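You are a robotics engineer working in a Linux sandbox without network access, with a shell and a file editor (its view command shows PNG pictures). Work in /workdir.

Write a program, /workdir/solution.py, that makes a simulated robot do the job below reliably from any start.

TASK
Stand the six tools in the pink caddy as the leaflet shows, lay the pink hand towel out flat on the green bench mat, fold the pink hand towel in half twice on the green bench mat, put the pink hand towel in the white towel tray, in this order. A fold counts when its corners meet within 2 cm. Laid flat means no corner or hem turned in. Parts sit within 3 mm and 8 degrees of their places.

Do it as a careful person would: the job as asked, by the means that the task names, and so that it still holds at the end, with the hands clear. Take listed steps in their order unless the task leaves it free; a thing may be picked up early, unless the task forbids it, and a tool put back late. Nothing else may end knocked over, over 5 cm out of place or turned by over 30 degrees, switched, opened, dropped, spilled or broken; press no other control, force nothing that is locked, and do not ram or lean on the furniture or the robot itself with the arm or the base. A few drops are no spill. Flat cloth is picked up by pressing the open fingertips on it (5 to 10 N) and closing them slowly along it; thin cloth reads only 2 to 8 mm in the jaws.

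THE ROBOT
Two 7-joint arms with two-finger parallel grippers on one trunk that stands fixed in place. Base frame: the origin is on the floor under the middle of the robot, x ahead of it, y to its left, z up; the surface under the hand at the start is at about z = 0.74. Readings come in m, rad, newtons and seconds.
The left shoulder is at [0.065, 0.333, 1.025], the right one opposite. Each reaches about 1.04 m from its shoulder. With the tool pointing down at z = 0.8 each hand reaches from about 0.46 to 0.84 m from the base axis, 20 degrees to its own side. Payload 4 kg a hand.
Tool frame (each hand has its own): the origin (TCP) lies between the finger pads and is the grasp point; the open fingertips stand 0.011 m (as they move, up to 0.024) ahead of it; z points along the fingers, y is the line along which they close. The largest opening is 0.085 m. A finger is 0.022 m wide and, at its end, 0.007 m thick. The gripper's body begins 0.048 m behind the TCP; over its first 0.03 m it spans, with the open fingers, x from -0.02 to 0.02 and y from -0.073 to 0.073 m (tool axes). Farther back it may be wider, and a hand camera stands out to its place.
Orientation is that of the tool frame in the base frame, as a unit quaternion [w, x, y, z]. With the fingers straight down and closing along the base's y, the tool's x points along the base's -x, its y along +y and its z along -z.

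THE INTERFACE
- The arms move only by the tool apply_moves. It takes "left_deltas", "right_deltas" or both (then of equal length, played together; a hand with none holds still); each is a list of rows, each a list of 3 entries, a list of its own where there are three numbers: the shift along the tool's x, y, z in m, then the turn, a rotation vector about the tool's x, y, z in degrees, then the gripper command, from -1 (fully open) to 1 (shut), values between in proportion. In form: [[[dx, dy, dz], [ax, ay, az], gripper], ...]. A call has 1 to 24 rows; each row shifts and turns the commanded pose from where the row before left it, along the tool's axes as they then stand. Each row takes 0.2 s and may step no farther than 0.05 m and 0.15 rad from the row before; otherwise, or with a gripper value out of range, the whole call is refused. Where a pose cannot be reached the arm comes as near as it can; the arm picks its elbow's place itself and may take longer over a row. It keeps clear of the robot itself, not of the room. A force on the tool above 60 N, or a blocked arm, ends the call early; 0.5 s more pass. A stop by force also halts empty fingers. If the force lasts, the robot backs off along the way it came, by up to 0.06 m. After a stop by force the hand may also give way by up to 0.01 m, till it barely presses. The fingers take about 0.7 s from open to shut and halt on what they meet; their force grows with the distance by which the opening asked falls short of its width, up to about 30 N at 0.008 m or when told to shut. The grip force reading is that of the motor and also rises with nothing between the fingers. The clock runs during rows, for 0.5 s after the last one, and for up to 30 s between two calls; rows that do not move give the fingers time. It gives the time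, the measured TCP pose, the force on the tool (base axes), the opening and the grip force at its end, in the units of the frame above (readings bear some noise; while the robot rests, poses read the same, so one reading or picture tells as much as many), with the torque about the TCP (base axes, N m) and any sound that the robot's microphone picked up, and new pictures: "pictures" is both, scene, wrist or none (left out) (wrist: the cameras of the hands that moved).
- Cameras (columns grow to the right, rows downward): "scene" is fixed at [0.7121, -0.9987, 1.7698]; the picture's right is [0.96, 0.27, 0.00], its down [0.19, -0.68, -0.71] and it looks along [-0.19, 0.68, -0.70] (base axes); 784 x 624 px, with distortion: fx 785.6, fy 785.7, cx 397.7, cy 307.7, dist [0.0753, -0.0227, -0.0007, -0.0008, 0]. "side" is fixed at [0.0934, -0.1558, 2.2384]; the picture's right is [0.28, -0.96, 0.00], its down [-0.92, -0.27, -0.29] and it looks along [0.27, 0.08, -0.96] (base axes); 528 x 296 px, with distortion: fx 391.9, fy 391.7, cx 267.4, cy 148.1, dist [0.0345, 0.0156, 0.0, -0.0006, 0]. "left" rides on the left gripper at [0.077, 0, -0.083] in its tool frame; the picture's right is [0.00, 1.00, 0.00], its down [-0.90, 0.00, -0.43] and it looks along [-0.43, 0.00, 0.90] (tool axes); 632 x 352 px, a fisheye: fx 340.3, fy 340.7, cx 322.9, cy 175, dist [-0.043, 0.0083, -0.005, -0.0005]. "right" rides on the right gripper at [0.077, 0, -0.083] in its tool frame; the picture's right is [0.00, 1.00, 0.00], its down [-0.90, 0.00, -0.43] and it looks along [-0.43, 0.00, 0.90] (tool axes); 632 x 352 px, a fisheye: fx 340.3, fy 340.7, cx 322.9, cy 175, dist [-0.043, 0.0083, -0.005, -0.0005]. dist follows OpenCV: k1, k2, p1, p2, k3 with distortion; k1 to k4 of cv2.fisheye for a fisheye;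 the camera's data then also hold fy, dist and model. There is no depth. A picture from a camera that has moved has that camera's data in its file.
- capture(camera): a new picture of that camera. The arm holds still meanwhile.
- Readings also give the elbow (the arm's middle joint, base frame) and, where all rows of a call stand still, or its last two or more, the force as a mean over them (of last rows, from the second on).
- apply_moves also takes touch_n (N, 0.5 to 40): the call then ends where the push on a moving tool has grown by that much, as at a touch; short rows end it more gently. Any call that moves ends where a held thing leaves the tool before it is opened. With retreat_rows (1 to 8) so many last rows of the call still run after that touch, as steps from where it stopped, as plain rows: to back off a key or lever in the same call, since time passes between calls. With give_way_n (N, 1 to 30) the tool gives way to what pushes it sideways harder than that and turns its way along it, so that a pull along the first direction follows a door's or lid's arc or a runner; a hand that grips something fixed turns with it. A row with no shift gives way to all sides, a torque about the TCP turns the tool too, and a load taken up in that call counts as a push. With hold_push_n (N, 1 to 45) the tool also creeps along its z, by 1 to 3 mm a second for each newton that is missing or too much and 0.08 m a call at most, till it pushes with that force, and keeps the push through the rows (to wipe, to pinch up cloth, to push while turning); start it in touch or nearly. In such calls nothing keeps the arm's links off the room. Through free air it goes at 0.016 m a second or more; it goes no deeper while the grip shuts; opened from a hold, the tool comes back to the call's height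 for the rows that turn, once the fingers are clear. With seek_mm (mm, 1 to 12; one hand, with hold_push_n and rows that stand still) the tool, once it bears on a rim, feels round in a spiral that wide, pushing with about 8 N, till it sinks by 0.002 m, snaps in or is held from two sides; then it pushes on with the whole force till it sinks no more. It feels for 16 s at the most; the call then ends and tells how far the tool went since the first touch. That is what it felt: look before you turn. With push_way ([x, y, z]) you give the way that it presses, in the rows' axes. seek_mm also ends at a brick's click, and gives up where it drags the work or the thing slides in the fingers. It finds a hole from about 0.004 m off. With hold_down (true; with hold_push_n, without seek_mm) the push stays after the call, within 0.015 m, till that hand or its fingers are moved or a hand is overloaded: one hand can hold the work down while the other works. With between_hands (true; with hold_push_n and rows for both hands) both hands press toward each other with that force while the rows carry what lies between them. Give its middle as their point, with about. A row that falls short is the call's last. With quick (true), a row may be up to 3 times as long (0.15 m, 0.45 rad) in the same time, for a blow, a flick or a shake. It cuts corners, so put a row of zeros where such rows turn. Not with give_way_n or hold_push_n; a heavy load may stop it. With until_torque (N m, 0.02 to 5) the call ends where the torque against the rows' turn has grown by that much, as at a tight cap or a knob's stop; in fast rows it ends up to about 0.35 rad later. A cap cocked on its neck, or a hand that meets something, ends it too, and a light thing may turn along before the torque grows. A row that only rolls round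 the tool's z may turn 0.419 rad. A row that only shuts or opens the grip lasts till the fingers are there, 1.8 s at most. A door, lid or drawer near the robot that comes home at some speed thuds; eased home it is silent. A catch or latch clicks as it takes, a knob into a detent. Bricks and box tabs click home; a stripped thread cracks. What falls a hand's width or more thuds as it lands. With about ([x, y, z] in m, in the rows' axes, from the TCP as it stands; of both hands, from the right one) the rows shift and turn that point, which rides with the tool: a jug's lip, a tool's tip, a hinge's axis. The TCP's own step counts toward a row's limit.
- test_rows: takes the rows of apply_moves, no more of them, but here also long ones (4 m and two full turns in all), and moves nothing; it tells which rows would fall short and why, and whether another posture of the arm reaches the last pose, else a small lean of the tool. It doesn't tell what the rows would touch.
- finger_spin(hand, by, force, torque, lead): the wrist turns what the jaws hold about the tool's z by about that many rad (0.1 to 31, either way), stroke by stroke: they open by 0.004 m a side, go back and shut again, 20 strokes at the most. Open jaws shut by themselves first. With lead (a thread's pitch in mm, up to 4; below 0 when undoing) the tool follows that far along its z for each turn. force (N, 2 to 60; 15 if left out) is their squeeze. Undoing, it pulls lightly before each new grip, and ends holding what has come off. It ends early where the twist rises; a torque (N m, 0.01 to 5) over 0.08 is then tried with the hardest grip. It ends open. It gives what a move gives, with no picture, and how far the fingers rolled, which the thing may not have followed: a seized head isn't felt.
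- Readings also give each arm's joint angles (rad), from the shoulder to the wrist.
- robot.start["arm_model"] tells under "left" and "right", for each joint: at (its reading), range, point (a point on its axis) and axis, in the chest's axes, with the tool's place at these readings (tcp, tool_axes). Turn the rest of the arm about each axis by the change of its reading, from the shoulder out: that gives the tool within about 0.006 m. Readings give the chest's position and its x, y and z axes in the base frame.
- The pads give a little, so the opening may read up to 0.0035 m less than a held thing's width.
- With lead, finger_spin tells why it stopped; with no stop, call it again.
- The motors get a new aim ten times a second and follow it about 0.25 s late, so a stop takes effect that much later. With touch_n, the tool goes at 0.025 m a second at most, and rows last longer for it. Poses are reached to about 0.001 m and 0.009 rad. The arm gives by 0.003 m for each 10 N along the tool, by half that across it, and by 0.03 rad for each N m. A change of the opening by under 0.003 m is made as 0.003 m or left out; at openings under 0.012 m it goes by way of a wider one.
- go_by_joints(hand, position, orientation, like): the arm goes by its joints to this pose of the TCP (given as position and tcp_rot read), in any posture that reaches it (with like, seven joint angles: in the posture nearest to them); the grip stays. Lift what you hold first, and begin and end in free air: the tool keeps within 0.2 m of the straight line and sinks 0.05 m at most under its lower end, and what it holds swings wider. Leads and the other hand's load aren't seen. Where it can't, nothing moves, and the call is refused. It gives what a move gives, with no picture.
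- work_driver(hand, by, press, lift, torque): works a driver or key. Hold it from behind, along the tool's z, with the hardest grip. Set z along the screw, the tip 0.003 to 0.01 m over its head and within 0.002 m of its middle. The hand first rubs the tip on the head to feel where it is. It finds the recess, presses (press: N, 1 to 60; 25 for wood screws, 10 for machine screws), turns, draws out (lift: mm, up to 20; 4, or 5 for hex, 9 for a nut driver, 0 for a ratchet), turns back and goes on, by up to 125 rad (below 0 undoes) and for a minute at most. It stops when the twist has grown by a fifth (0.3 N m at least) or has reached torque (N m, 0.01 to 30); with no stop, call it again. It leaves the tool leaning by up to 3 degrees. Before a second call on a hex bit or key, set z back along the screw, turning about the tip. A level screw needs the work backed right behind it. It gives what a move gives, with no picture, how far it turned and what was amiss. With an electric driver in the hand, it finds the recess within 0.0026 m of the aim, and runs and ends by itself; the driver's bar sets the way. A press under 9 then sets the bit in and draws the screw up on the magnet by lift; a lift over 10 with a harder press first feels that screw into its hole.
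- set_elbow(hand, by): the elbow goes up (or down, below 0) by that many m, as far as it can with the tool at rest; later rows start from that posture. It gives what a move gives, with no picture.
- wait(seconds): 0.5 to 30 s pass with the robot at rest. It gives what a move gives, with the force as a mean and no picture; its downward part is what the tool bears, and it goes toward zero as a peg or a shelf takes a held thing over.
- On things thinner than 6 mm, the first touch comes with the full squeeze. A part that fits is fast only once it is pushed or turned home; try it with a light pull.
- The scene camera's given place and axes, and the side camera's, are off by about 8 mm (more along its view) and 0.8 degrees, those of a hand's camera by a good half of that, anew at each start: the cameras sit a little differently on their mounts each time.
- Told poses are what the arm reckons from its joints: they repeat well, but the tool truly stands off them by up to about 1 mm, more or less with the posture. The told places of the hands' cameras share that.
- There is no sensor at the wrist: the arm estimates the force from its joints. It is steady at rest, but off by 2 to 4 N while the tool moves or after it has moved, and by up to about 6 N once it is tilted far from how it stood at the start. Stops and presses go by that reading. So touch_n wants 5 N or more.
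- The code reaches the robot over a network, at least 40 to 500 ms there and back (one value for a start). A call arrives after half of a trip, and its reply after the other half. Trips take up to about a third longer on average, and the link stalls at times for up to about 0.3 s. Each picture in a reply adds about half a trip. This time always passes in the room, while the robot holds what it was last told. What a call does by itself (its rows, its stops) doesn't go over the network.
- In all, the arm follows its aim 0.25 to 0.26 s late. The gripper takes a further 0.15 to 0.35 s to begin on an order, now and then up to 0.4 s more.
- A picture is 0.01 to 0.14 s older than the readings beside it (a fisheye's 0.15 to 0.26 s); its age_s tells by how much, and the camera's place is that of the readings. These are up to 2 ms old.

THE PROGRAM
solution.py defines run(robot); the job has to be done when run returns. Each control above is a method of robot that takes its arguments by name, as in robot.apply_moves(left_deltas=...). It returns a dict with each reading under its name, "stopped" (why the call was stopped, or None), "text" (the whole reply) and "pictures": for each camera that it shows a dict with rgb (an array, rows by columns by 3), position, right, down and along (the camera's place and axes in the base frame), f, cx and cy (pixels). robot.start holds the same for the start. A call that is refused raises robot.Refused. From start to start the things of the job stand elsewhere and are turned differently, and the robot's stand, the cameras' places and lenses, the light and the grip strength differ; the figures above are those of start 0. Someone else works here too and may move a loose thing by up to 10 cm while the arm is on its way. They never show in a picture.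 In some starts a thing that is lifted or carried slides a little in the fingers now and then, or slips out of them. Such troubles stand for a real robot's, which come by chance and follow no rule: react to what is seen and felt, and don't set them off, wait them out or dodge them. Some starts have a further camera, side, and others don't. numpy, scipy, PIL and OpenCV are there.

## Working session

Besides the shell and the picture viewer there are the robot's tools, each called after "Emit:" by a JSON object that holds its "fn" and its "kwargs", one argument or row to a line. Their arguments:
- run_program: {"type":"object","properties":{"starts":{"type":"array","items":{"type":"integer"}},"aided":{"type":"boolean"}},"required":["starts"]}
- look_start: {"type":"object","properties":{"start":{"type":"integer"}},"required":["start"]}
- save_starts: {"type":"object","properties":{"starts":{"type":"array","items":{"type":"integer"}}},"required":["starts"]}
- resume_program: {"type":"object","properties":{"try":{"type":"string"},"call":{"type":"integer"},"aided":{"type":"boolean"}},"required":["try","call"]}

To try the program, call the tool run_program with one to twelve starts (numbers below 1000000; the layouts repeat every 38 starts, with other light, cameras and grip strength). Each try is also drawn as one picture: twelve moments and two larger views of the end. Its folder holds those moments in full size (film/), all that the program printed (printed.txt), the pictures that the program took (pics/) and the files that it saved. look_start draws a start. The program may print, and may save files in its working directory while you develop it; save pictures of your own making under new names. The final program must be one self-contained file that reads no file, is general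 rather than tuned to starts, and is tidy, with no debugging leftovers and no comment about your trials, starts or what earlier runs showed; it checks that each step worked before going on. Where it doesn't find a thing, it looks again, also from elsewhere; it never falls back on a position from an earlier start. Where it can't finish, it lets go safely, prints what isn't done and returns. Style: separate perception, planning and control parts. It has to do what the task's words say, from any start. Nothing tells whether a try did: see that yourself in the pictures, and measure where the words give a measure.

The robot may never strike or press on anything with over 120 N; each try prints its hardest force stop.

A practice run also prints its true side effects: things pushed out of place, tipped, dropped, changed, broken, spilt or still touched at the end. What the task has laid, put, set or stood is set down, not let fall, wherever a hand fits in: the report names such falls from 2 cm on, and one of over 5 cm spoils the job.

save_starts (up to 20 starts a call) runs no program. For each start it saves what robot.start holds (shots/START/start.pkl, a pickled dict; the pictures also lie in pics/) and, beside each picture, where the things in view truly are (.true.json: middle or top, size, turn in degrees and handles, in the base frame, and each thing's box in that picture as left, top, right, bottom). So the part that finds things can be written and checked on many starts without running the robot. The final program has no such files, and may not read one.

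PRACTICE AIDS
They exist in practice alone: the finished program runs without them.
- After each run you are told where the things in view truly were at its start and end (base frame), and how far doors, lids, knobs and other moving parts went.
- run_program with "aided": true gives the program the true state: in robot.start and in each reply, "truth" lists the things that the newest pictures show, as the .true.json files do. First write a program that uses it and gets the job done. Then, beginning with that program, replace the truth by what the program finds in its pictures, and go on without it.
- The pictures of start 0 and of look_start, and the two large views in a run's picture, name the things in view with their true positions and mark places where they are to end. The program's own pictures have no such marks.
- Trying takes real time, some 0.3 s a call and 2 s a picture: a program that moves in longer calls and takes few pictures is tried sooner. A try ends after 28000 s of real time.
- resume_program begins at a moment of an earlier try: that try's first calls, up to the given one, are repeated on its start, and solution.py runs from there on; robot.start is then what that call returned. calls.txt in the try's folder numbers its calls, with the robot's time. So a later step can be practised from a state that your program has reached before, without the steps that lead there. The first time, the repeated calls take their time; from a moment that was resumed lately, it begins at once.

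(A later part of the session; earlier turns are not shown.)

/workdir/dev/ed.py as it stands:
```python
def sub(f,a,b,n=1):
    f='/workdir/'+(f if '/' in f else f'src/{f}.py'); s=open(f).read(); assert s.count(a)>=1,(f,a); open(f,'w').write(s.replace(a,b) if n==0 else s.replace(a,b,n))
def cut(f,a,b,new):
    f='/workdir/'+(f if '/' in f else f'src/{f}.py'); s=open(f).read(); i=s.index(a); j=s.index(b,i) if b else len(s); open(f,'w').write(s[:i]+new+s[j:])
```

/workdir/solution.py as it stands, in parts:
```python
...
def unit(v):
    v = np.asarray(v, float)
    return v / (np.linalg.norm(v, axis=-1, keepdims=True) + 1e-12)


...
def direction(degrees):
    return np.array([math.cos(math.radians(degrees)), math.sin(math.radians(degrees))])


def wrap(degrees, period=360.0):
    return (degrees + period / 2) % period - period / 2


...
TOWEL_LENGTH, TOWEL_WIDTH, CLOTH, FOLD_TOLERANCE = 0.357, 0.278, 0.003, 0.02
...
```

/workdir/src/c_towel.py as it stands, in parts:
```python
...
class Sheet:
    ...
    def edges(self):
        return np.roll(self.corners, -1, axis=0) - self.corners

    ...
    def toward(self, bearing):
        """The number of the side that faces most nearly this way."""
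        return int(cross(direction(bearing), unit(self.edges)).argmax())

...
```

```bash
cd /workdir && cat dev/t67.py && grep -n "def corner_spread" -A70 src/c_towel* && grep -n "corners_meet" -B3 -A25 src/e_towel* | head -200
```

```text
exec(open('/workdir/dev/L.py').read())
def notch(sheet, open_way, side_way):
    k = sheet.toward(open_way)
    at_end = (sheet.edges[k] @ direction(side_way)) > 0
    corner, crease = sheet.corners[[(k + 1) % 4, (k + 2) % 4] if at_end else [k, k - 1]]
    back = unit(crease - corner); out = unit(sheet.edges[k]) * (1 if at_end else -1)
    s, t = np.linalg.solve(np.c_[back, out], (sheet.outline - corner).T)
    near = (t > -0.018) & (s < 0.09)
    steps = np.arange(0.008, 0.06, 0.001)
    reach = lambda a, b: np.array([t[near & (s > x + a) & (s < x + b)].max(initial=-0.018) for x in steps])
    rise = reach(0.0, 0.007) - reach(-0.007, -0.003) - 0.0
    i = rise[6:].argmax() + 6
    return steps[i] * 1e3, rise[i] * 1e3
rows=[]
for f in sorted(glob.glob('/workdir/runs/06[89]_*/d*_towel.pkl')+glob.glob('/workdir/runs/07[027]_*/d*_towel.pkl')):
    d=pickle.load(open(f,'rb'))
    if len(d.get('ways',[]))!=2: continue
    c=np.array(d['truth']['pink hand towel']['own_corners'])[:,:2]; tr=1e3*max(np.linalg.norm(a-b) for a in c for b in c)
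    if tr>60: continue
    s=Sheet(d['outline']); v=mkview(d['view']); h,o=d['ways']
    rows.append((tr,f.split('/')[-2][:12]+f[-15:-10],1e3*corner_spread(v,s,o,h,BENCH_Z+4*CLOTH),s.dent*1e3,notch(s,o,h),notch(s,o,h+180),np.ptp(c@direction(o))*1e3))
U={'073_start290':(29,180),'075_start379':(33,180),'075_start126197':(26,180),'075_start580144':(24,180),'075_start361556':(19.8,180),'075_start359121':(15,180),'075_start215742':(18.7,180),'075_start695107':(12,180),'075_start638918':(17.5,180),'075_start507370':(17,180),'073_start33':(19.6,0),'073_start293':(19,180),'073_start36':(14,0),'073_start30':(11,0)}
for run,(tr,h) in U.items():
    cams=[c for c in ('scene','side','left','right') if glob.glob(rundir(run)+f'/pics/000_{c}.png')]
    mat=find_mat([View(pic(run,'000_'+c)) for c in cams])
    P=sorted(pics(run,'left')+pics(run,'right'),key=lambda p:p['file']); P=[p for p in P if p['position'][2]>1.15][-2:]
    for j,p in enumerate(P):
        cam=p['file'].split('_')[-1][:-4]; v=View(p,None,View(pics(run,cam)[0]).grey)
        s=Sheet(towel_outline([v],mat,BENCH_Z+4*CLOTH))
        rows.append((tr,'U'+run+'_%d'%j,1e3*corner_spread(v,s,90,h,BENCH_Z+4*CLOTH),s.dent*1e3,notch(s,90,h),notch(s,90,h+180),0))
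for r in sorted(rows):
    if r[0]>18.5 or r[2]>17 or r[1][0]=='U' or any(n[0]>19 and n[1]>2.5 for n in r[4:6]): print('%.0f %s est %.0f dent %.1f hem %.0f/%.1f other %.0f/%.1f along %.0f'%(r[0],r[1],r[2],r[3],*r[4],*r[5],r[6]))
print(len(rows))
195:def corner_spread(view, sheet, open_way, hem_way, z):
196-    """How far apart the corners of the twice folded towel lie, measured toward its open edge.
197-
198-    The top layer ends at the innermost drop in brightness. The bottom one is hidden, but the two are one piece.
199-    """
200-    k = sheet.toward(open_way)
201-    at_end = (sheet.edges[k] @ direction(hem_way)) > 0
202-    corner, crease = sheet.corners[[(k + 1) % 4, (k + 2) % 4] if at_end else [k, k - 1]]
203-    outward, inward = unit(corner - crease), unit(sheet.edges[k]) * (-1 if at_end else 1)
204-    steps, depth = np.arange(-0.05, -0.004, 0.001), np.linalg.norm(corner - crease)
205-    lines = corner + np.arange(0.008, 0.04, 0.001)[:, None, None] * inward + steps[:, None] * outward
206-    drop = -ndimage.gaussian_filter(log_brightness(view, lines, z), (2.5, 1.2), order=(0, 1))
207-    peaks = (drop > 0.011) & (drop >= ndimage.maximum_filter1d(drop, 5, axis=1))
208-    top = -np.median(np.where(peaks.any(axis=1), steps[peaks.argmax(axis=1)], 0.0))
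209-    return top + max(0.0, 1.7 * (depth - top - TOWEL_WIDTH / 2))
249-        self.ways.append(plan[1].way)
250-        return self.look()
251-
252:    def corners_meet(self, sheet):
253-        """Whether the folds are good. A fresh fold is judged strictly, till the towel has been folded anew twice."""
254-        if not self.ways or not sheet.is_folded(len(self.ways)):
255-            return False
256-        strict = self.steps_done == 1 and self.beginnings < 3
257-        if len(self.ways) == 1:
258-            return not strict or sheet.dent < 0.0089
259-        limit = FOLD_TOLERANCE + (-0.002 if strict else 0.002)
260-        return corner_spread(self.view, sheet, *self.ways[::-1], self.top) < limit
261-
262-    def slide(self, hand, path):
263-        """Presses the open fingertips on the folded towel and moves it along the path."""
264-        rig = self.rig
265-        self.approach({hand: path[0]}, FULL_OPENING)
266-        rig.glide({hand: [path[0].raised(0.022)]}, step=0.02)
267-        rig.glide({hand: [path[0].raised(-0.004)]}, step=0.004, touch_n=8)
268-        sunk = path[0].p[2] - rig.aims[hand].p[2]
269-        self.follow({hand: [pose.raised(-sunk) for pose in path[1:]]}, step=0.012, hold_push_n=6)
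270-        turn = rig.pose(hand).yaw - path[0].yaw
271-        self.ways = [way + turn for way in self.ways]
272-        self.lift_off([hand])
273-
274-    def stow(self, sheet, lined_up):
275-        """Slides the folded towel before the tray or, once it is lined up, draws it in. Gives it as it then lies."""
276-        tray = self.things[TRAY]
277-        plan = plan_stowing(self.arounds(), sheet, self.ways[1], tray) if lined_up else None
--
286-
287-    def advance(self, sheet, anew):
288-        """Does the step that the towel's state calls for. Gives the towel as it then lies."""
289:        if anew or not self.corners_meet(sheet) or has_flap(self.view, sheet, self.top):
290-            self.beginnings += 1
291-            if self.beginnings > 4:
292-                raise GivenUp("the towel's corners do not come together")
293-            return self.fold_once(self.spread(sheet, anew))
294-        if len(self.ways) == 1:
295-            return self.fold_again(sheet)
296-        lined_up, self.steps_done = self.steps_done == 2, 2
297-        return self.stow(sheet, lined_up)
298-
299-    def is_stowed(self, sheet):
300-        if len(self.ways) < 2:
301-            return False
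302-        self.find_tray()
303:        return off_footprint(TRAY, self.things[TRAY], sheet.outline).max() < 0 and self.corners_meet(sheet)
304-
305-    def put_back(self):
306-        """Lowers what is still pinched to the bench and lets go of it."""
307-        rig = self.rig
308-        hands = [hand for hand in HANDS if rig.grips(hand)]
309-        if hands:
310-            self.shift({hand: (BENCH_Z + 0.035 - rig.pose(hand).p[2]) * UP for hand in hands}, step=0.01, touch_n=8)
311-            rig.set_fingers(hands, PINCH_OPENING, rows=3)
312-            self.lift_off(hands)
313-
314-    def undone(self):
315-        return ["laying the towel out flat", "folding it twice", "putting it in the tray"][self.steps_done:]
316-
317-    def run(self):
318-        """Goes step by step. A step that fails is tried twice more, and then the towel is spread anew."""
319-        for shape in [shape for shape in self.things if shape.name == "towel"]:
320-            del self.things[shape]
321-        self.calibrate()
322-        sheet, failures = self.look(), 0
323-        self.things[MAT] = find_mat([self.view]) or self.things[MAT]
324-        self.find_tray()
325-        self.place = plan_spread_place(self.things)
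326-        for _ in range(24):
327-            try:
328-                sheet, failures = self.advance(sheet or self.look(), failures > 2), 0
```

```bash
cd /workdir && grep -n "def plan_lining_up" -A70 src/d_cloth*; ls src; wc -l src/*
```

```text
499:def plan_lining_up(arounds, sheet, hem_way, open_way, tray, free_place):
500-    """The slide that brings the folded towel before the tray, with its last crease ahead; or None."""
501-    outward = heading(sheet.edges[sheet.toward(open_way + 180)]) - 90
502-    for slant, distance in itertools.product((0, 10, -10), (0.215, 0.25)):
503-        way = way_into(tray, free_place) + slant
504-        goal, turn = tray.p[:2] - distance * direction(way), wrap(way - outward)
505-        if plan_stowing(arounds, sheet.moved(goal, turn), open_way + turn, tray) is None:
506-            continue
507-        turns = [turn] if abs(turn) < 120 else [turn, turn - 360 * np.sign(turn)]
508-        for pivot, turn in itertools.product(((sheet.middle + goal) / 2, free_place), turns):
509-            stops = [(sheet.middle, 0.0)] + [(pivot, share * turn) for share in np.linspace(0, 1, 7)] + [(goal, turn)]
510-            plan = plan_sliding(arounds, sheet, hem_way, stops)
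511-            if plan:
512-                return plan
513-    return None
a_core.py
b_model.py
b_model0.py
c_cam.py
c_find.py
c_fit.py
c_towel.py
d_cloth.py
d_kin.py
d_plan.py
e_rig.py
e_tools.py
e_towel.py
f_run.py
   120 src/a_core.py
   265 src/b_model.py
     1 src/b_model0.py
   103 src/c_cam.py
   195 src/c_find.py
   173 src/c_fit.py
   209 src/c_towel.py
   513 src/d_cloth.py
    99 src/d_kin.py
   271 src/d_plan.py
   194 src/e_rig.py
   284 src/e_tools.py
   337 src/e_towel.py
    17 src/f_run.py
  2781 total
```

```bash
cd /workdir && cat src/e_towel.py && sed -n 120,209p src/c_towel.py
```

```text
# ---------------------------------------------------------------- the towel


class TowelJob:
    """Spreads the towel, folds it twice and puts it in the tray."""

    def __init__(self, bench):
        self.bench, self.rig, self.things = bench, bench.rig, bench.things
        self.view, self.place, self.ways, self.second_way = None, None, [], None
        self.steps_done, self.beginnings = 0, 0

    def arounds(self):
        return {hand: Surroundings(self.rig.arms[hand], self.things) for hand in HANDS}

    @property
    def top(self):
        """The height at which the towel's outline lies."""
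        return BENCH_Z + (1, 2, 4)[len(self.ways)] * CLOTH

    def look(self, target=None, eye="left"):
        """The towel as it lies, seen from above."""
        if target is None:
            target = self.things[MAT].p[:2] if self.place is None else self.place[0]
        self.bench.park(other(eye))
        views = []
        for yaw, height in ((180, 0.5), (180, 0.55), (90, 0.5), (270, 0.5)):
            view = self.bench.look_at(eye, target, yaw, height, 8)
            if view is None:
                continue
            views.append(view)
            outline = towel_outline([view], self.things[MAT], self.top)
            if outline is not None:
                if seen_whole(outline, view):
                    self.view = view
                    return Sheet(outline)
                target = (outline.min(axis=0) + outline.max(axis=0)) / 2
        outline = towel_outline(views, self.things[MAT], self.top) if views else None
        if outline is None:
            raise Setback("the towel was not found")
        self.view = views[-1]
        return Sheet(outline)

    def find_tray(self):
        """Finds the tray in the last view, or else by further looks."""
        mat = self.things[MAT]
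        targets = [(mat.p + [0, -0.25, 0], yaw) for yaw in (180, 90, 270)]
        self.things[TRAY] = find_tray(self.view, mat) or self.bench.search(
            "left", lambda view: find_tray(view, mat), targets, "tray")

    def holding(self, hands):
        return [hand for hand in hands if self.rig.width(hand) > 0.0015]

    def pinch(self, poses):
        """Presses the open fingertips on the cloth and closes them along it. False if they were halted."""
        rig = self.rig
        rig.glide({hand: [pose.raised(0.014)] for hand, pose in poses.items()}, step=0.02)
        rig.glide({hand: [pose.raised(-0.002)] for hand, pose in poses.items()}, step=0.004, touch_n=10)
        rig.set_fingers(poses, None, rows=5, rest=0, hold_push_n=8)
        if not rig.set_fingers(poses, 0.0, rows=5, rest=0, hold_push_n=8):
            return False
        for _ in range(2):
            if self.shift(dict.fromkeys(poses, 0.008 * UP), step=0.004, rest=2):
                break
        return True

    def approach(self, poses, opening, height=HOVER):
        """Brings the open hands over these poses; two of them come the last part together, each from its side."""
        bench, arms = self.bench, self.rig.arms
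        self.rig.set_fingers(poses, opening, rest=0)
        bench.park(other(min(poses)))
        for hand in sorted(poses):
            bench.travel(hand, (aside if len(poses) == 2 else above)(arms[hand], poses[hand]))
        self.rig.glide({hand: [above(arms[hand], pose), pose.raised(height)] for hand, pose in poses.items()})

    def take_hold(self, holds):
        """Pinches the towel with each of the hands; one that gets nothing tries again. True if all hold it."""
        rig, opening, empty = self.rig, opening_of(holds), list(holds)
        for attempt in range(2):
            if attempt:
                rig.set_fingers(empty, opening)
            if not self.pinch({hand: holds[hand].pose for hand in empty}):
                break
            empty = [hand for hand in holds if hand not in self.holding(holds)]
            if not empty:
                return True
        rig.glide({hand: [hold.pose.raised(0.008)] for hand, hold in holds.items()}, step=0.01)
        rig.set_fingers(holds, opening, rows=3)
        self.lift_off(holds)
        return False

    def shift(self, shifts, opening=None, **manner):
        goals = {hand: [self.rig.aims[hand].shifted(by)] for hand, by in shifts.items()}
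        return self.rig.glide(goals, opening, **manner)

    def follow(self, paths, **manner):
        """Takes the hands along the paths; where cloth slides from the fingers, they go on from there."""
        rig, first = self.rig, min(paths)
        for _ in range(4):
            if rig.glide(paths, **manner) or not rig.has_slipped():
                return
            passed = np.argmin([rig.pose(first).distance(pose) for pose in paths[first]])
            paths = {hand: path[passed:] for hand, path in paths.items()}

    def strip(self, hand, lay):
        """Pulls a hand out of cloth that clings to it, while the other hand holds the towel down."""
        rig, helper = self.rig, other(hand)
        pose = plan_holding_down(self.arounds()[helper], lay)
        if pose is not None:
            rig.set_fingers([helper], PINCH_OPENING, rest=0)
            self.bench.travel(helper, pose.raised(0.03))
            rig.glide({helper: [pose.raised(-0.004)]}, step=0.004, touch_n=10)
            rig.glide({hand: [rig.arms[hand].within_reach(rig.aims[hand].raised(0.25))]}, step=0.02)
            self.bench.rise(helper)
            self.bench.park(hand)

    def lift_off(self, hands, laid=None):
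        """Takes the hands up from the cloth, and sees that none takes along what was laid; two of them then part."""
        rig = self.rig
        rig.glide({hand: [rig.arms[hand].within_reach(rig.aims[hand].raised(HOVER))] for hand in hands}, step=0.02)
        for hand in hands if laid else ():
            if clings_to_fingers(rig.look(hand), rig.pose(hand), rig.width(hand)):
                return self.strip(hand, laid)
        if len(hands) == 2:
            rig.glide({hand: [place(rig.arms[hand], rig.aims[hand]) for place in (above, aside)] for hand in hands})

    def let_go(self, holds, lay):
        """Wipes the pinched pleat out as the fingers open, or else tips it forward."""
        moves = {hand: lay.leaving(hold.end, hold.pinch.opening) for hand, hold in holds.items()}
        first, second, openings = ({hand: move[k] for hand, move in moves.items()} for k in range(3))
        if lay.wipes:
            self.shift(dict.fromkeys(holds, -0.012 * UP), step=0.004, touch_n=7)
            self.shift(first, max(openings.values()), rows=8, rest=1, hold_push_n=6)
            self.shift(second, step=0.006, hold_push_n=6)
        else:
            self.rig.set_fingers(holds, max(openings.values()), rows=2, rest=2)
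            self.shift(first, step=0.008)
            self.shift(second, step=0.008)
            if isinstance(lay, Stowing):
                self.rig.set_fingers(holds, FULL_OPENING, rest=3)
        self.lift_off(holds, lay if lay.wipes else None)

    def carry(self, holds, lay):
        """Pinches the towel, lifts it, draws it taut and lays it. Gives the thickness that each hand held."""
        rig = self.rig
        self.approach(poses_of(holds), opening_of(holds))
        if not self.take_hold(holds):
            return {}
        widths = {hand: rig.width(hand) for hand in holds}
        points = [hold.pose.to_world(UP * fingertip_reach(0.0)) for hold in holds.values()]
        span = min(np.linalg.norm(points[0] - points[-1]), lay.span)
        self.follow({hand: hold.lifting(lay, span) for hand, hold in holds.items()}, step=0.025, rest=1)
        if lay.span > span + 0.002 and len(self.holding(holds)) == 2:
            if rig.glide({hand: hold.laying(lay, lay.span)[:1] for hand, hold in holds.items()}, step=0.004, touch_n=5):
                span = lay.span
            else:
                tips = [rig.pose(hand).to_world(UP * fingertip_reach(0.0)) for hand in HANDS]
                span = np.linalg.norm(tips[0] - tips[1]) - 0.006
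        self.follow({hand: hold.laying(lay, span) for hand, hold in holds.items()}, step=0.025)
        self.let_go(holds, lay)
        return widths

    def corner_offset(self, hand, corner, way, lay, side, height):
        """How far from its expected place the hand's camera shows a corner at the end that faces the way."""
        return corner_offset(self.rig.look(hand), corner, direction(way), side * direction(lay.way + 90),
                             lay.fold.inset, BENCH_Z + height)

    def turn_over(self, holds, lay):
        """Pinches an edge, carries it over and brushes its hem open; each hand aims by its own camera.

        False if the edge was not where it had been, or could not be gripped.
        """
        rig = self.rig
        self.approach(poses_of(holds), opening_of(holds), 0.105)
        for hand, hold in holds.items():
            side, fold = hold.pinch.side, lay.fold
            corner = hold.pinch.point - fold.hem * direction(lay.way) + side * fold.inset * direction(lay.way + 90)
            offset = self.corner_offset(hand, corner, lay.way + 180, lay, side, fold.thickness)
            if offset is None:
                self.lift_off(holds)
                return False
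            hold.pose, lay.starts[side] = hold.pose.shifted(at_height(offset, 0.0)), lay.starts[side] + offset
        if not self.take_hold(holds):
            return False
        self.follow({hand: hold.laying(lay, lay.span)[:5] for hand, hold in holds.items()}, step=0.018, rest=1)
        for hand, hold in holds.items():
            side = hold.pinch.side
            offset = self.corner_offset(hand, lay.goals[side], lay.way, lay, side, lay.fold.layers * CLOTH)
            if offset is not None:
                lay.goals[side] = lay.goals[side] + offset
        self.follow({hand: hold.laying(lay, lay.span)[5:] for hand, hold in holds.items()}, step=0.018)
        self.let_go(holds, lay)
        return True

    def calibrate(self):
        """Finds how the right hand's camera sits, from views of the mat from three sides."""
        self.bench.park("left")
        views = self.bench.look_round("right", self.things[MAT].p + [-0.07, -0.05, 0], (0, -90, 180), 0.3)
        if len(views) > 1:
            self.rig.mount_errors["right"] = calibrate(views, self.things, [MAT])[0]

    def lies_flat(self, sheet, wavy):
        return (sheet.is_flat(wavy) and off_footprint(MAT, self.things[MAT], sheet.outline).max() < 0.012
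                and not has_flap(self.view, sheet, self.top))

    def spread(self, sheet, anew=False):
        """Takes the towel by one edge after the other till it lies flat on the mat; anew, at least once.

        Where it is folded, only its top layer is taken. Where a carry has changed nothing, one hand lifts
        the corner that was the thinner in the grip.
        """
        idle, facing, self.steps_done = 0, heading(sum(map(direction, self.ways))) if self.ways else 0.0, 0
        for carries in range(14):
            if (carries or not anew) and self.lies_flat(sheet, wavy=carries > 2):
                self.ways, self.steps_done = [], 1
                return sheet
            wish = (self.arounds(), sheet.outline, self.place, facing, 2 ** len(self.ways))
            plan = len(self.ways) < 2 and idle < 1 and plan_spreading(*wish) or plan_drawing_out(*wish)
            if plan is None:
                raise Setback("the towel cannot be gripped where it lies")
            (holds, lay), self.ways = plan, []
            widths = self.carry(holds, lay)
            before, sheet = sheet, self.look()
            unchanged = len(widths) == 2 and abs(sheet.share - before.share) < 0.04
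            idle = idle + (0.26 if sheet.share > 0.94 else 1.0) if unchanged else 0
            facing = lay.way + (45 * holds[min(widths, key=widths.get)].pinch.side if idle >= 1 else 180)
        raise Setback("the towel does not lie flat")

    def fold_once(self, sheet):
        """Folds the flat towel; where the hands have no room, it is laid anew first. Gives it as it then lies."""
        for fold in FIRST_FOLDS[:1] + FIRST_FOLDS:
            plans = (plan_folding(self.arounds(), sheet, replace(fold, inset=fold.inset + more)) for more in (0, 0.01))
            carry, self.second_way = next(filter(None, plans), (None, None))
            if carry and self.turn_over(*carry):
                self.ways = [carry[1].way]
                return self.look()
            sheet = self.spread(self.look(), anew=carry is None)
        raise Setback("the towel's hem could not be turned over")

    def fold_again(self, sheet):
        """Folds the once folded towel. Gives it as it then lies."""
        plans = (plan_second_fold(self.arounds(), sheet, self.ways[0], self.second_way + turn) for turn in (0, 180))
        plan = next(filter(None, plans), None)
        if plan is None:
            raise Setback("the towel cannot be folded a second time where it lies")
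        if not self.turn_over(*plan):
            raise Setback("the folded towel's edge could not be gripped")
        self.ways.append(plan[1].way)
        return self.look()

    def corners_meet(self, sheet):
        """Whether the folds are good. A fresh fold is judged strictly, till the towel has been folded anew twice."""
        if not self.ways or not sheet.is_folded(len(self.ways)):
            return False
        strict = self.steps_done == 1 and self.beginnings < 3
        if len(self.ways) == 1:
            return not strict or sheet.dent < 0.0089
        limit = FOLD_TOLERANCE + (-0.002 if strict else 0.002)
        return corner_spread(self.view, sheet, *self.ways[::-1], self.top) < limit

    def slide(self, hand, path):
        """Presses the open fingertips on the folded towel and moves it along the path."""
        rig = self.rig
        self.approach({hand: path[0]}, FULL_OPENING)
        rig.glide({hand: [path[0].raised(0.022)]}, step=0.02)
        rig.glide({hand: [path[0].raised(-0.004)]}, step=0.004, touch_n=8)
        sunk = path[0].p[2] - rig.aims[hand].p[2]
        self.follow({hand: [pose.raised(-sunk) for pose in path[1:]]}, step=0.012, hold_push_n=6)
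        turn = rig.pose(hand).yaw - path[0].yaw
        self.ways = [way + turn for way in self.ways]
        self.lift_off([hand])

    def stow(self, sheet, lined_up):
        """Slides the folded towel before the tray or, once it is lined up, draws it in. Gives it as it then lies."""
        tray = self.things[TRAY]
        plan = plan_stowing(self.arounds(), sheet, self.ways[1], tray) if lined_up else None
        if plan:
            self.carry(*plan)
            return self.look(tray.p[:2], "right" if tray.p[1] < -0.15 else "left")
        slide = plan_lining_up(self.arounds(), sheet, *self.ways, tray, self.place[0])
        if slide is None:
            raise Setback("the folded towel cannot be brought to the tray")
        self.slide(*slide)
        return self.look((slide[1][-1].p[:2] + tray.p[:2]) / 2)

    def advance(self, sheet, anew):
        """Does the step that the towel's state calls for. Gives the towel as it then lies."""
        if anew or not self.corners_meet(sheet) or has_flap(self.view, sheet, self.top):
            self.beginnings += 1
            if self.beginnings > 4:
                raise GivenUp("the towel's corners do not come together")
            return self.fold_once(self.spread(sheet, anew))
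        if len(self.ways) == 1:
            return self.fold_again(sheet)
        lined_up, self.steps_done = self.steps_done == 2, 2
        return self.stow(sheet, lined_up)

    def is_stowed(self, sheet):
        if len(self.ways) < 2:
            return False
        self.find_tray()
        return off_footprint(TRAY, self.things[TRAY], sheet.outline).max() < 0 and self.corners_meet(sheet)

    def put_back(self):
        """Lowers what is still pinched to the bench and lets go of it."""
        rig = self.rig
        hands = [hand for hand in HANDS if rig.grips(hand)]
        if hands:
            self.shift({hand: (BENCH_Z + 0.035 - rig.pose(hand).p[2]) * UP for hand in hands}, step=0.01, touch_n=8)
            rig.set_fingers(hands, PINCH_OPENING, rows=3)
            self.lift_off(hands)

    def undone(self):
        return ["laying the towel out flat", "folding it twice", "putting it in the tray"][self.steps_done:]

    def run(self):
        """Goes step by step. A step that fails is tried twice more, and then the towel is spread anew."""
        for shape in [shape for shape in self.things if shape.name == "towel"]:
            del self.things[shape]
        self.calibrate()
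        sheet, failures = self.look(), 0
        self.things[MAT] = find_mat([self.view]) or self.things[MAT]
        self.find_tray()
        self.place = plan_spread_place(self.things)
        for _ in range(24):
            try:
                sheet, failures = self.advance(sheet or self.look(), failures > 2), 0
                if self.is_stowed(sheet):
                    self.steps_done = 3
                    return
            except GivenUp:
                raise
            except Setback:
                sheet, failures = None, failures + 1
                self.put_back()
        raise Setback("the towel did not get into the tray")
        corners = cv2.boxPoints(cv2.minAreaRect((outline * 1000).astype(np.float32))).astype(float) / 1000
        self.corners = corners[::int(np.sign(area_of(corners)))]
        for _ in range(3):
            depths = self.depths(outline)
            nearest = np.abs(depths).argmin(axis=1)
            lines = [self.side_line(k, outline[nearest == k]) for k in range(4)]
            self.corners = np.array([p + u * cross(q - p, v) / cross(u, v)
                                     for (p, u), (q, v) in zip(lines[-1:] + lines, lines)])
        self.dent = np.abs(self.depths(outline).min(axis=1)).max()
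        self.bluntness = np.linalg.norm(self.corners[:, None] - outline, axis=-1).min(axis=1)

    @property
    def edges(self):
        return np.roll(self.corners, -1, axis=0) - self.corners

    @property
    def sides(self):
        return np.linalg.norm(self.edges, axis=1)

    @property
    def middle(self):
        return self.corners.mean(axis=0)

    @property
    def share(self):
        """How much of the towel's face the outline encloses."""
        return area_of(self.outline) / (TOWEL_LENGTH * TOWEL_WIDTH)

    def moved(self, middle, turn):
        return Sheet(middle + (self.outline - self.middle) @ rot("z", turn)[:2, :2].T)

    def depths(self, points):
        """How far inside each of the sides the points lie."""
        return cross(unit(self.edges), points[:, None] - self.corners)

    def side_line(self, k, points):
        """A point on the line that fits the points of a side, and its direction."""
        along = unit(self.edges[k])
        if len(points) < 15:
            return self.corners[k], along
        vx, vy, x, y = cv2.fitLine((points * 1000).astype(np.float32), cv2.DIST_HUBER, 1.0, 0.01, 0.01).ravel()
        fitted = np.array([vx, vy], float)
        return np.array([x, y], float) / 1000, fitted if abs(fitted @ along) > 0.9 else along

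    def toward(self, bearing):
        """The number of the side that faces most nearly this way."""
        return int(cross(direction(bearing), unit(self.edges)).argmax())

    def misfit(self, length, width):
        """How far the sides are, at most, from those of such a rectangle."""
        return min(np.abs(self.sides - np.tile(pair, 2)).max() for pair in ((length, width), (width, length)))

    def is_flat(self, wavy):
        """Whether the figure is that of the open towel; with wavy, a ripple may draw an edge in a little."""
        leeway = 0.0035 * wavy
        return (self.misfit(TOWEL_LENGTH, TOWEL_WIDTH) < 0.01 + leeway and self.dent < 0.008 + leeway
                and self.bluntness.max() < 0.008 and self.share > 0.97)

    def is_folded(self, times):
        """Whether the figure is that of the towel after so many folds."""
        sides, leeway, dent = FOLDED_FIGURES[times]
        return self.misfit(*sides) < leeway and max(self.dent, self.bluntness.max()) < dent


def log_brightness(view, points, z):
    return sample(np.log(view.image.sum(axis=-1) + 10).astype(np.float32), view.project(at_height(points, z)))


def has_flap(view, sheet, z):
    """Whether edges show in the middle of the towel, as those of a corner that is turned in."""
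    chart = Chart(sheet.corners.min(axis=0), sheet.corners.max(axis=0), 0.001)
    edges = ndimage.gaussian_gradient_magnitude(log_brightness(view, chart.xy, z), 1.2) > 0.028
    return (sheet.depths(chart.xy[edges]).min(axis=1, initial=1.0) > 0.035).sum() > 30


def corner_spread(view, sheet, open_way, hem_way, z):
    """How far apart the corners of the twice folded towel lie, measured toward its open edge.

    The top layer ends at the innermost drop in brightness. The bottom one is hidden, but the two are one piece.
    """
    k = sheet.toward(open_way)
    at_end = (sheet.edges[k] @ direction(hem_way)) > 0
    corner, crease = sheet.corners[[(k + 1) % 4, (k + 2) % 4] if at_end else [k, k - 1]]
    outward, inward = unit(corner - crease), unit(sheet.edges[k]) * (-1 if at_end else 1)
    steps, depth = np.arange(-0.05, -0.004, 0.001), np.linalg.norm(corner - crease)
    lines = corner + np.arange(0.008, 0.04, 0.001)[:, None, None] * inward + steps[:, None] * outward
    drop = -ndimage.gaussian_filter(log_brightness(view, lines, z), (2.5, 1.2), order=(0, 1))
    peaks = (drop > 0.011) & (drop >= ndimage.maximum_filter1d(drop, 5, axis=1))
    top = -np.median(np.where(peaks.any(axis=1), steps[peaks.argmax(axis=1)], 0.0))
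    return top + max(0.0, 1.7 * (depth - top - TOWEL_WIDTH / 2))
```

```bash
cd /workdir && cat > /tmp/e.py <<'EOF'
exec(open('/workdir/dev/ed.py').read())
sub('src/d_cloth.py', """        turns = [turn] if abs(turn) < 120 else [turn, turn - 360 * np.sign(turn)]
""", """        sense = np.sign(wrap(open_way - hem_way))
        turns = [turn] if abs(turn) < 120 else sorted([turn, turn - 360 * np.sign(turn)], key=lambda by: -by * sense)
""")
sub('src/c_towel.py', '''def corner_spread(view, sheet, open_way, hem_way, z):''', '''def open_corner(sheet, open_way, side_way):
    """An end of the twice folded towel's open edge, the crease's end beside it, and the way along that edge."""
    k = sheet.toward(open_way)
    at_end = (sheet.edges[k] @ direction(side_way)) > 0
    corner, crease = sheet.corners[[(k + 1) % 4, (k + 2) % 4] if at_end else [k, k - 1]]
    return corner, crease, unit(sheet.edges[k]) * (-1 if at_end else 1)


def step_in_side(sheet, open_way, side_way):
    """How far before the open edge a layer ends that stands out at this side; 0 if the outline has no such step."""
    corner, crease, inward = open_corner(sheet, open_way, side_way)
    back, out = np.linalg.solve(np.c_[unit(crease - corner), -inward], (sheet.outline - corner).T)
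    steps = np.arange(0.014, 0.06, 0.001)
    behind = back - steps[:, None]
    after, before = (np.where((behind > low) & (behind < high), out, -1.0).max(axis=1, initial=-0.018)
                     for low, high in ((0.0, 0.007), (-0.007, -0.003)))
    rise = after - before
    return steps[rise.argmax()] if rise.max() > 0.0045 else 0.0


def corner_spread(view, sheet, open_way, hem_way, z):''')
sub('src/c_towel.py', '''    k = sheet.toward(open_way)
    at_end = (sheet.edges[k] @ direction(hem_way)) > 0
    corner, crease = sheet.corners[[(k + 1) % 4, (k + 2) % 4] if at_end else [k, k - 1]]
    outward, inward = unit(corner - crease), unit(sheet.edges[k]) * (-1 if at_end else 1)
    steps, depth = np.arange(-0.05, -0.004, 0.001), np.linalg.norm(corner - crease)
''', '''    corner, crease, inward = open_corner(sheet, open_way, hem_way)
    outward, depth = unit(corner - crease), np.linalg.norm(corner - crease)
    steps = np.arange(-0.05, -0.004, 0.001)
''')
sub('src/e_towel.py', '''        limit = FOLD_TOLERANCE + (-0.002 if strict else 0.002)
        return corner_spread(self.view, sheet, *self.ways[::-1], self.top) < limit
''', '''        hem_way, open_way = self.ways
        if max(step_in_side(sheet, open_way, hem_way + turn) for turn in (0, 180)) > FOLD_TOLERANCE + 0.0005:
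            return False
        limit = FOLD_TOLERANCE + (-0.002 if strict else 0.002)
        return corner_spread(self.view, sheet, open_way, hem_way, self.top) < limit
''')
EOF
python3 /tmp/e.py && dev/build.sh && grep -n "FOLD_TOLERANCE =" solution.py && sed -i 's/^def notch(sheet, open_way, side_way):/def notch(sheet, open_way, side_way):\n    return notch0(sheet, open_way, side_way)[0], step_in_side(sheet, open_way, side_way)*1e3\ndef notch0(sheet, open_way, side_way):/' dev/t67.py && timeout 120 python3 dev/t67.py; timeout 100 python3 dev/names.py; awk 'length>120' solution.py | wc -l
```

```text
2802 solution.py
131:TOWEL_LENGTH, TOWEL_WIDTH, CLOTH, FOLD_TOLERANCE = 0.357, 0.278, 0.003, 0.02
11 U073_start30_0 est 6 dent 3.9 hem 59/0.0 other 38/0.0 along 0
11 U073_start30_1 est 0 dent 5.9 hem 14/0.0 other 50/0.0 along 0
12 U075_start695107_0 est 0 dent 4.8 hem 14/0.0 other 54/0.0 along 0
12 U075_start695107_1 est 3 dent 4.8 hem 59/0.0 other 14/0.0 along 0
12 072_start249/d131 est 17 dent 4.9 hem 23/0.0 other 56/0.0 along 12
12 072_start253/d143 est 17 dent 3.3 hem 16/0.0 other 44/0.0 along 10
14 U073_start36_0 est 6 dent 3.3 hem 52/0.0 other 36/0.0 along 0
14 U073_start36_1 est 0 dent 2.9 hem 14/0.0 other 33/0.0 along 0
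15 U075_start359121_0 est 6 dent 4.2 hem 14/0.0 other 14/0.0 along 0
15 U075_start359121_1 est 6 dent 4.4 hem 14/0.0 other 19/0.0 along 0
17 U075_start507370_0 est 2 dent 4.2 hem 14/0.0 other 14/0.0 along 0
17 U075_start507370_1 est 6 dent 5.2 hem 34/0.0 other 14/0.0 along 0
18 U075_start638918_0 est 6 dent 6.7 hem 14/14.0 other 59/0.0 along 0
18 U075_start638918_1 est 0 dent 3.2 hem 14/0.0 other 16/0.0 along 0
18 068_start118/d272 est 44 dent 4.9 hem 30/0.0 other 14/0.0 along 18
19 U075_start215742_0 est 6 dent 5.8 hem 14/0.0 other 57/0.0 along 0
19 U075_start215742_1 est 11 dent 5.3 hem 14/14.0 other 52/0.0 along 0
19 U073_start293_0 est 0 dent 6.7 hem 14/0.0 other 14/0.0 along 0
19 U073_start293_1 est 0 dent 2.8 hem 14/0.0 other 17/0.0 along 0
19 068_start126/d275 est 21 dent 4.7 hem 32/0.0 other 23/0.0 along 17
20 U073_start33_0 est 7 dent 3.3 hem 29/0.0 other 41/0.0 along 0
20 U073_start33_1 est 10 dent 4.1 hem 19/0.0 other 58/0.0 along 0
20 U075_start361556_0 est 9 dent 7.4 hem 18/18.0 other 58/0.0 along 0
20 U075_start361556_1 est 7 dent 2.7 hem 15/0.0 other 35/0.0 along 0
20 069_start168/d377 est 20 dent 4.8 hem 17/0.0 other 14/0.0 along 19
20 069_start170/d285 est 16 dent 5.2 hem 18/0.0 other 14/0.0 along 20
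20 069_start166/d263 est 18 dent 4.5 hem 14/0.0 other 14/0.0 along 20
21 070_start215/d238 est 15 dent 11.0 hem 14/14.0 other 14/0.0 along 18
24 U075_start580144_0 est 16 dent 5.1 hem 14/14.0 other 53/0.0 along 0
24 U075_start580144_1 est 18 dent 4.9 hem 21/21.0 other 50/0.0 along 0
24 069_start163/d235 est 11 dent 5.1 hem 15/15.0 other 17/0.0 along 14
25 072_start248/d145 est 13 dent 5.0 hem 14/0.0 other 58/0.0 along 15
26 072_start248/d132 est 12 dent 5.0 hem 17/0.0 other 43/0.0 along 15
26 U075_start126197_0 est 10 dent 5.4 hem 27/27.0 other 47/0.0 along 0
26 U075_start126197_1 est 11 dent 9.0 hem 15/0.0 other 28/28.0 along 0
27 070_start194/d229 est 21 dent 4.2 hem 15/0.0 other 40/0.0 along 22
27 068_start126/d442 est 17 dent 5.5 hem 15/15.0 other 14/0.0 along 21
28 068_start126/d423 est 16 dent 11.3 hem 23/23.0 other 14/0.0 along 21
29 U073_start290_0 est 5 dent 5.1 hem 29/29.0 other 58/0.0 along 0
29 U073_start290_1 est 9 dent 7.0 hem 30/0.0 other 25/25.0 along 0
30 068_start126/d411 est 16 dent 5.7 hem 20/20.0 other 53/0.0 along 22
33 U075_start379_0 est 8 dent 5.0 hem 56/0.0 other 42/0.0 along 0
33 U075_start379_1 est 18 dent 7.9 hem 14/0.0 other 37/37.0 along 0
37 072_start240/d122 est 47 dent 4.8 hem 28/0.0 other 14/0.0 along 25
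161
undefined self top
unused ['run']
unused methods []
unknown self attrs []
0
```

```bash
cd /workdir && timeout 200 python3 dev/fake.py 067_start84 0 1 | tail -5; grep -n "caddy" src/*.py | head -30; sed -n 1,103p src/c_cam.py; cat dev/t61.py
```

```text
SETBACK the towel does not lie flat
look [] 0 44
SETBACK the towel's corners do not come together
Stopped, as the towel's corners do not come together. Not done: laying the towel out flat; folding it twice; putting it in the tray.
end
src/a_core.py:1:"""Fills the manicure caddy, then spreads the hand towel, folds it twice and puts it in the tray.
src/b_model.py:19:    "caddy": ((-5, 20), (0.12, 0.42), (0.4, 2.2)),
src/b_model.py:167:    in_caddy: float = 0.0
src/b_model.py:188:         hole=circle(0.0272), in_caddy=-0.095, in_board=0.0205, symmetry=ROUND, flats=tuple(range(0, 180, ROUND)),
src/b_model.py:191:         hole=box(0.0252, 0.0252), in_caddy=-0.055, in_board=0.1015, symmetry=90, flats=(0, 90),
src/b_model.py:196:         hole=hexagon(0.0192), in_caddy=0.0175, in_board=-0.103, symmetry=60, flats=tuple(range(0, 180, 30)),
src/b_model.py:200:         hole=box(0.0172, 0.0052), in_caddy=-0.0175, in_board=0.0615, symmetry=180, lying_flat=90, grip_height=0.07),
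src/b_model.py:203:         hole=ellipse(0.0136, 0.0086), in_caddy=0.095, in_board=-0.0605, symmetry=180, lying_flat=90,
src/b_model.py:206:         hole=triangle(0.0061, 0.0107), in_caddy=0.055, in_board=-0.02, symmetry=120, flats=(0, 60, 120),
src/b_model.py:209:CADDY = Shape("caddy", [Solid("caddy", rounded_box(0.24, 0.07, 0.011), 0, 0.04)],
src/b_model.py:210:              [at_height(tool.hole + [tool.in_caddy, 0], 0.039) for tool in TOOLS], 0.005)
src/b_model.py:227:    """Where the tool stands in the caddy or in the board."""
src/b_model.py:228:    return holder_pose @ Pose([tool.in_caddy, 0, CADDY_FLOOR] if holder is CADDY else [tool.in_board, 0, BOARD_FLOOR])
src/c_find.py:61:    """The caddy or the board; its holes tell which way round it stands."""
src/c_fit.py:159:    """Finds how a camera sits off its told place, from the edges of caddy and mat.
src/d_plan.py:201:def seat_in_caddy(tool, caddy, turn):
src/d_plan.py:202:    return socket(tool, CADDY, caddy) @ Pose(np.zeros(3), rot("z", turn))
src/d_plan.py:206:    seat = seat_in_caddy(tool, around.things[CADDY], turn)
src/d_plan.py:212:    """The grip that serves best both to pick the tool and to stand it in the caddy, and its turn there."""
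src/d_plan.py:229:                    twist = abs(wrap(seat_in_caddy(tool, around.things[CADDY], turn).yaw - pose.yaw)) * stands(pose)
src/d_plan.py:250:    """For a tool that cannot go to the caddy from where it is: a grip, and a better place to set it down."""
src/e_tools.py:3:# ---------------------------------------------------------------- filling the caddy
src/e_tools.py:7:    """Stands the tools in the caddy, with the left hand."""
src/e_tools.py:23:        """Looks from one place after another till the caddy and the board have each been seen whole."""
src/e_tools.py:41:        """Finds how the hand's camera sits, from views of the caddy from three sides."""
src/e_tools.py:50:        raise Setback("the hand's camera could not be set against the caddy")
src/e_tools.py:53:        """Finds the board and all tools that are not yet in the caddy."""
src/e_tools.py:81:        """Checks that the caddy or the board has not been moved; refines its place and that of the tools in it."""
src/e_tools.py:172:        """Raises the held tool clear of the caddy or the board."""
src/e_tools.py:177:        """Stands the held tool in its socket in the caddy."""


# ======================================================================================
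# Perception
# ======================================================================================


def grey_of(rgb, known=None):
    """The logarithm of the colour that the grey bench top has in a picture.

    With the grey that the same camera showed before, only the brightness is found anew.
    """
    pixels = np.log(cv2.blur(rgb, (5, 5))[::4, ::4].reshape(-1, 3) + 6.0)
    pixels = pixels[pixels.mean(axis=1) > 4.2]
    grey = np.full(3, 5.1) if known is None else known
    for width in (0.25, 0.1, 0.05) if known is None else (0.06,):
        plain = pixels[np.ptp(pixels - grey, axis=1) < width]
        if len(plain) > 600:
            cast = np.median(plain - plain.mean(axis=1, keepdims=True), axis=0) if known is None else grey
            grey = cast - cast.mean() + np.median(plain.mean(axis=1))
    return grey


def ramp(value, low, high, soft):
    return np.clip((value - low) / soft + 0.5, 0, 1) * np.clip((high - value) / soft + 0.5, 0, 1)


def colour_match(tones, colour):
    """How well (0 to 1) the tones, as View.tones gives them, fit a named colour."""
    (hue, saturation, light), (hues, saturations, lights) = tones, COLOURS[colour]
    match = ramp(light, *lights, 0.06) * ramp(saturation, *saturations, 0.03)
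    if hues:
        half = (hues[1] - hues[0]) / 2
        match = match * ramp(wrap(hue - hues[0] - half), -half, half, 3.0)
    return match.astype(np.float32)


def sample(image, pixels):
    """Bilinear lookup at any array of pixel positions; 0 outside the picture."""
    flat = np.asarray(pixels, np.float32).reshape(-1, 2)
    grid = np.resize(flat, (len(flat) // 1024 + 1, 1024, 2))
    values = cv2.remap(image, grid, None, cv2.INTER_LINEAR).reshape((-1,) + image.shape[2:])
    return values[:len(flat)].reshape(np.shape(pixels)[:-1] + image.shape[2:])


class View:
    """One picture with its camera model."""

    def __init__(self, picture, mount_error=None, known_grey=None):
        self.rgb = np.ascontiguousarray(picture["rgb"], np.uint8)
        self.image = cv2.GaussianBlur(self.rgb.astype(np.float32), (0, 0), 0.7)
        self.grey = grey_of(self.rgb, known_grey)
        self.image_tones = self.tones(self.image)
        self.usable = np.ones(self.rgb.shape[:2], np.float32)
        self.matches = {}
        u, _, v = np.linalg.svd(np.array([picture["right"], picture["down"], picture["along"]], float).T)
        self.told = Pose(picture["position"], u @ v)
        self.pose = self.told if mount_error is None else self.told.nudged(mount_error)
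        self.focal = np.array([picture["f"], picture.get("fy", picture["f"])], float)
        self.centre = np.array([picture["cx"], picture["cy"]], float)
        self.dist = np.array(picture.get("dist", np.zeros(5)), float)
        self.fisheye = picture.get("model") == "fisheye"

    def tones(self, colours):
        """Hue (degrees), saturation and lightness, with the camera's colour cast taken out."""
        red, green, blue = np.moveaxis((colours + 6.0) * np.exp(-self.grey).astype(np.float32), -1, 0)
        light = np.maximum(np.maximum(red, green), blue)
        hue = np.degrees(np.arctan2(math.sqrt(3) * (green - blue), 2 * red - green - blue))
        return hue, (light - np.minimum(np.minimum(red, green), blue)) / (light + 0.03), light

    def match(self, colour):
        if colour not in self.matches:
            self.matches[colour] = colour_match(self.image_tones, colour) * self.usable
        return self.matches[colour]

    def blank_out(self, solids, pose, border):
        """Marks what these solids cover, and so many pixels around, as not to be used."""
        for solid in solids:
            hull = cv2.convexHull(np.round(self.project(pose.to_world(solid.corners))).astype(np.int32))
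            cv2.fillConvexPoly(self.usable, hull, 0.0)
            cv2.polylines(self.usable, [hull], True, 0.0, 2 * border)
        self.matches = {}

    def project(self, points, pose=None):
        X, k = (pose or self.pose).to_local(points), self.dist
        if self.fisheye:
            r = np.hypot(X[..., 0], X[..., 1]) + 1e-12
            t = np.minimum(np.arctan2(r, X[..., 2]), 1.5)
            t2 = t * t
            xy = X[..., :2] * (t * (1 + t2 * (k[0] + t2 * (k[1] + t2 * (k[2] + t2 * k[3])))) / r)[..., None]
        else:
            x, y = np.moveaxis(np.clip(X[..., :2] / np.maximum(X[..., 2:], 1e-3), -1.5, 1.5), -1, 0)
            r2 = x * x + y * y
            gain = 1 + r2 * (k[0] + r2 * (k[1] + r2 * k[4]))
            xy = np.stack([x * gain + 2 * k[2] * x * y + k[3] * (r2 + 2 * x * x),
                           y * gain + 2 * k[3] * x * y + k[2] * (r2 + 2 * y * y)], axis=-1)
        return xy * self.focal + self.centre

    def shows(self, colour, points):
        return sample(self.match(colour), self.project(points))

    def covers(self, points):
        return sample(self.usable, self.project(points))
exec(open('/workdir/dev/L.py').read())
run=sys.argv[1]
cams=[c for c in ('scene','side','left','right') if glob.glob(rundir(run)+f'/pics/000_{c}.png')]
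vs={c:View(pic(run,'000_'+c)) for c in cams}
for c,v in vs.items(): print(c,np.exp(v.grey))
mat=find_mat(list(vs.values()),(0,30,45,60)); print(mat.p,mat.yaw)
g=vs['left'].grey
P=pics(run,'left')
V=[View(p,None,g) for p in P]
things={MAT:mat}
for v,p in zip(V,P):
    print(p['file'][-12:],np.exp(v.grey),np.exp(grey_of(v.rgb)))
    for sh in (CADDY,BOARD):
        q=find_holder(sh,[v],{MAT:mat}); print('   ',sh.name,None if q is None else (q.p,round(q.yaw,1)))
save([v.rgb for v in V]+[vs['right'].rgb],3,'a')
```

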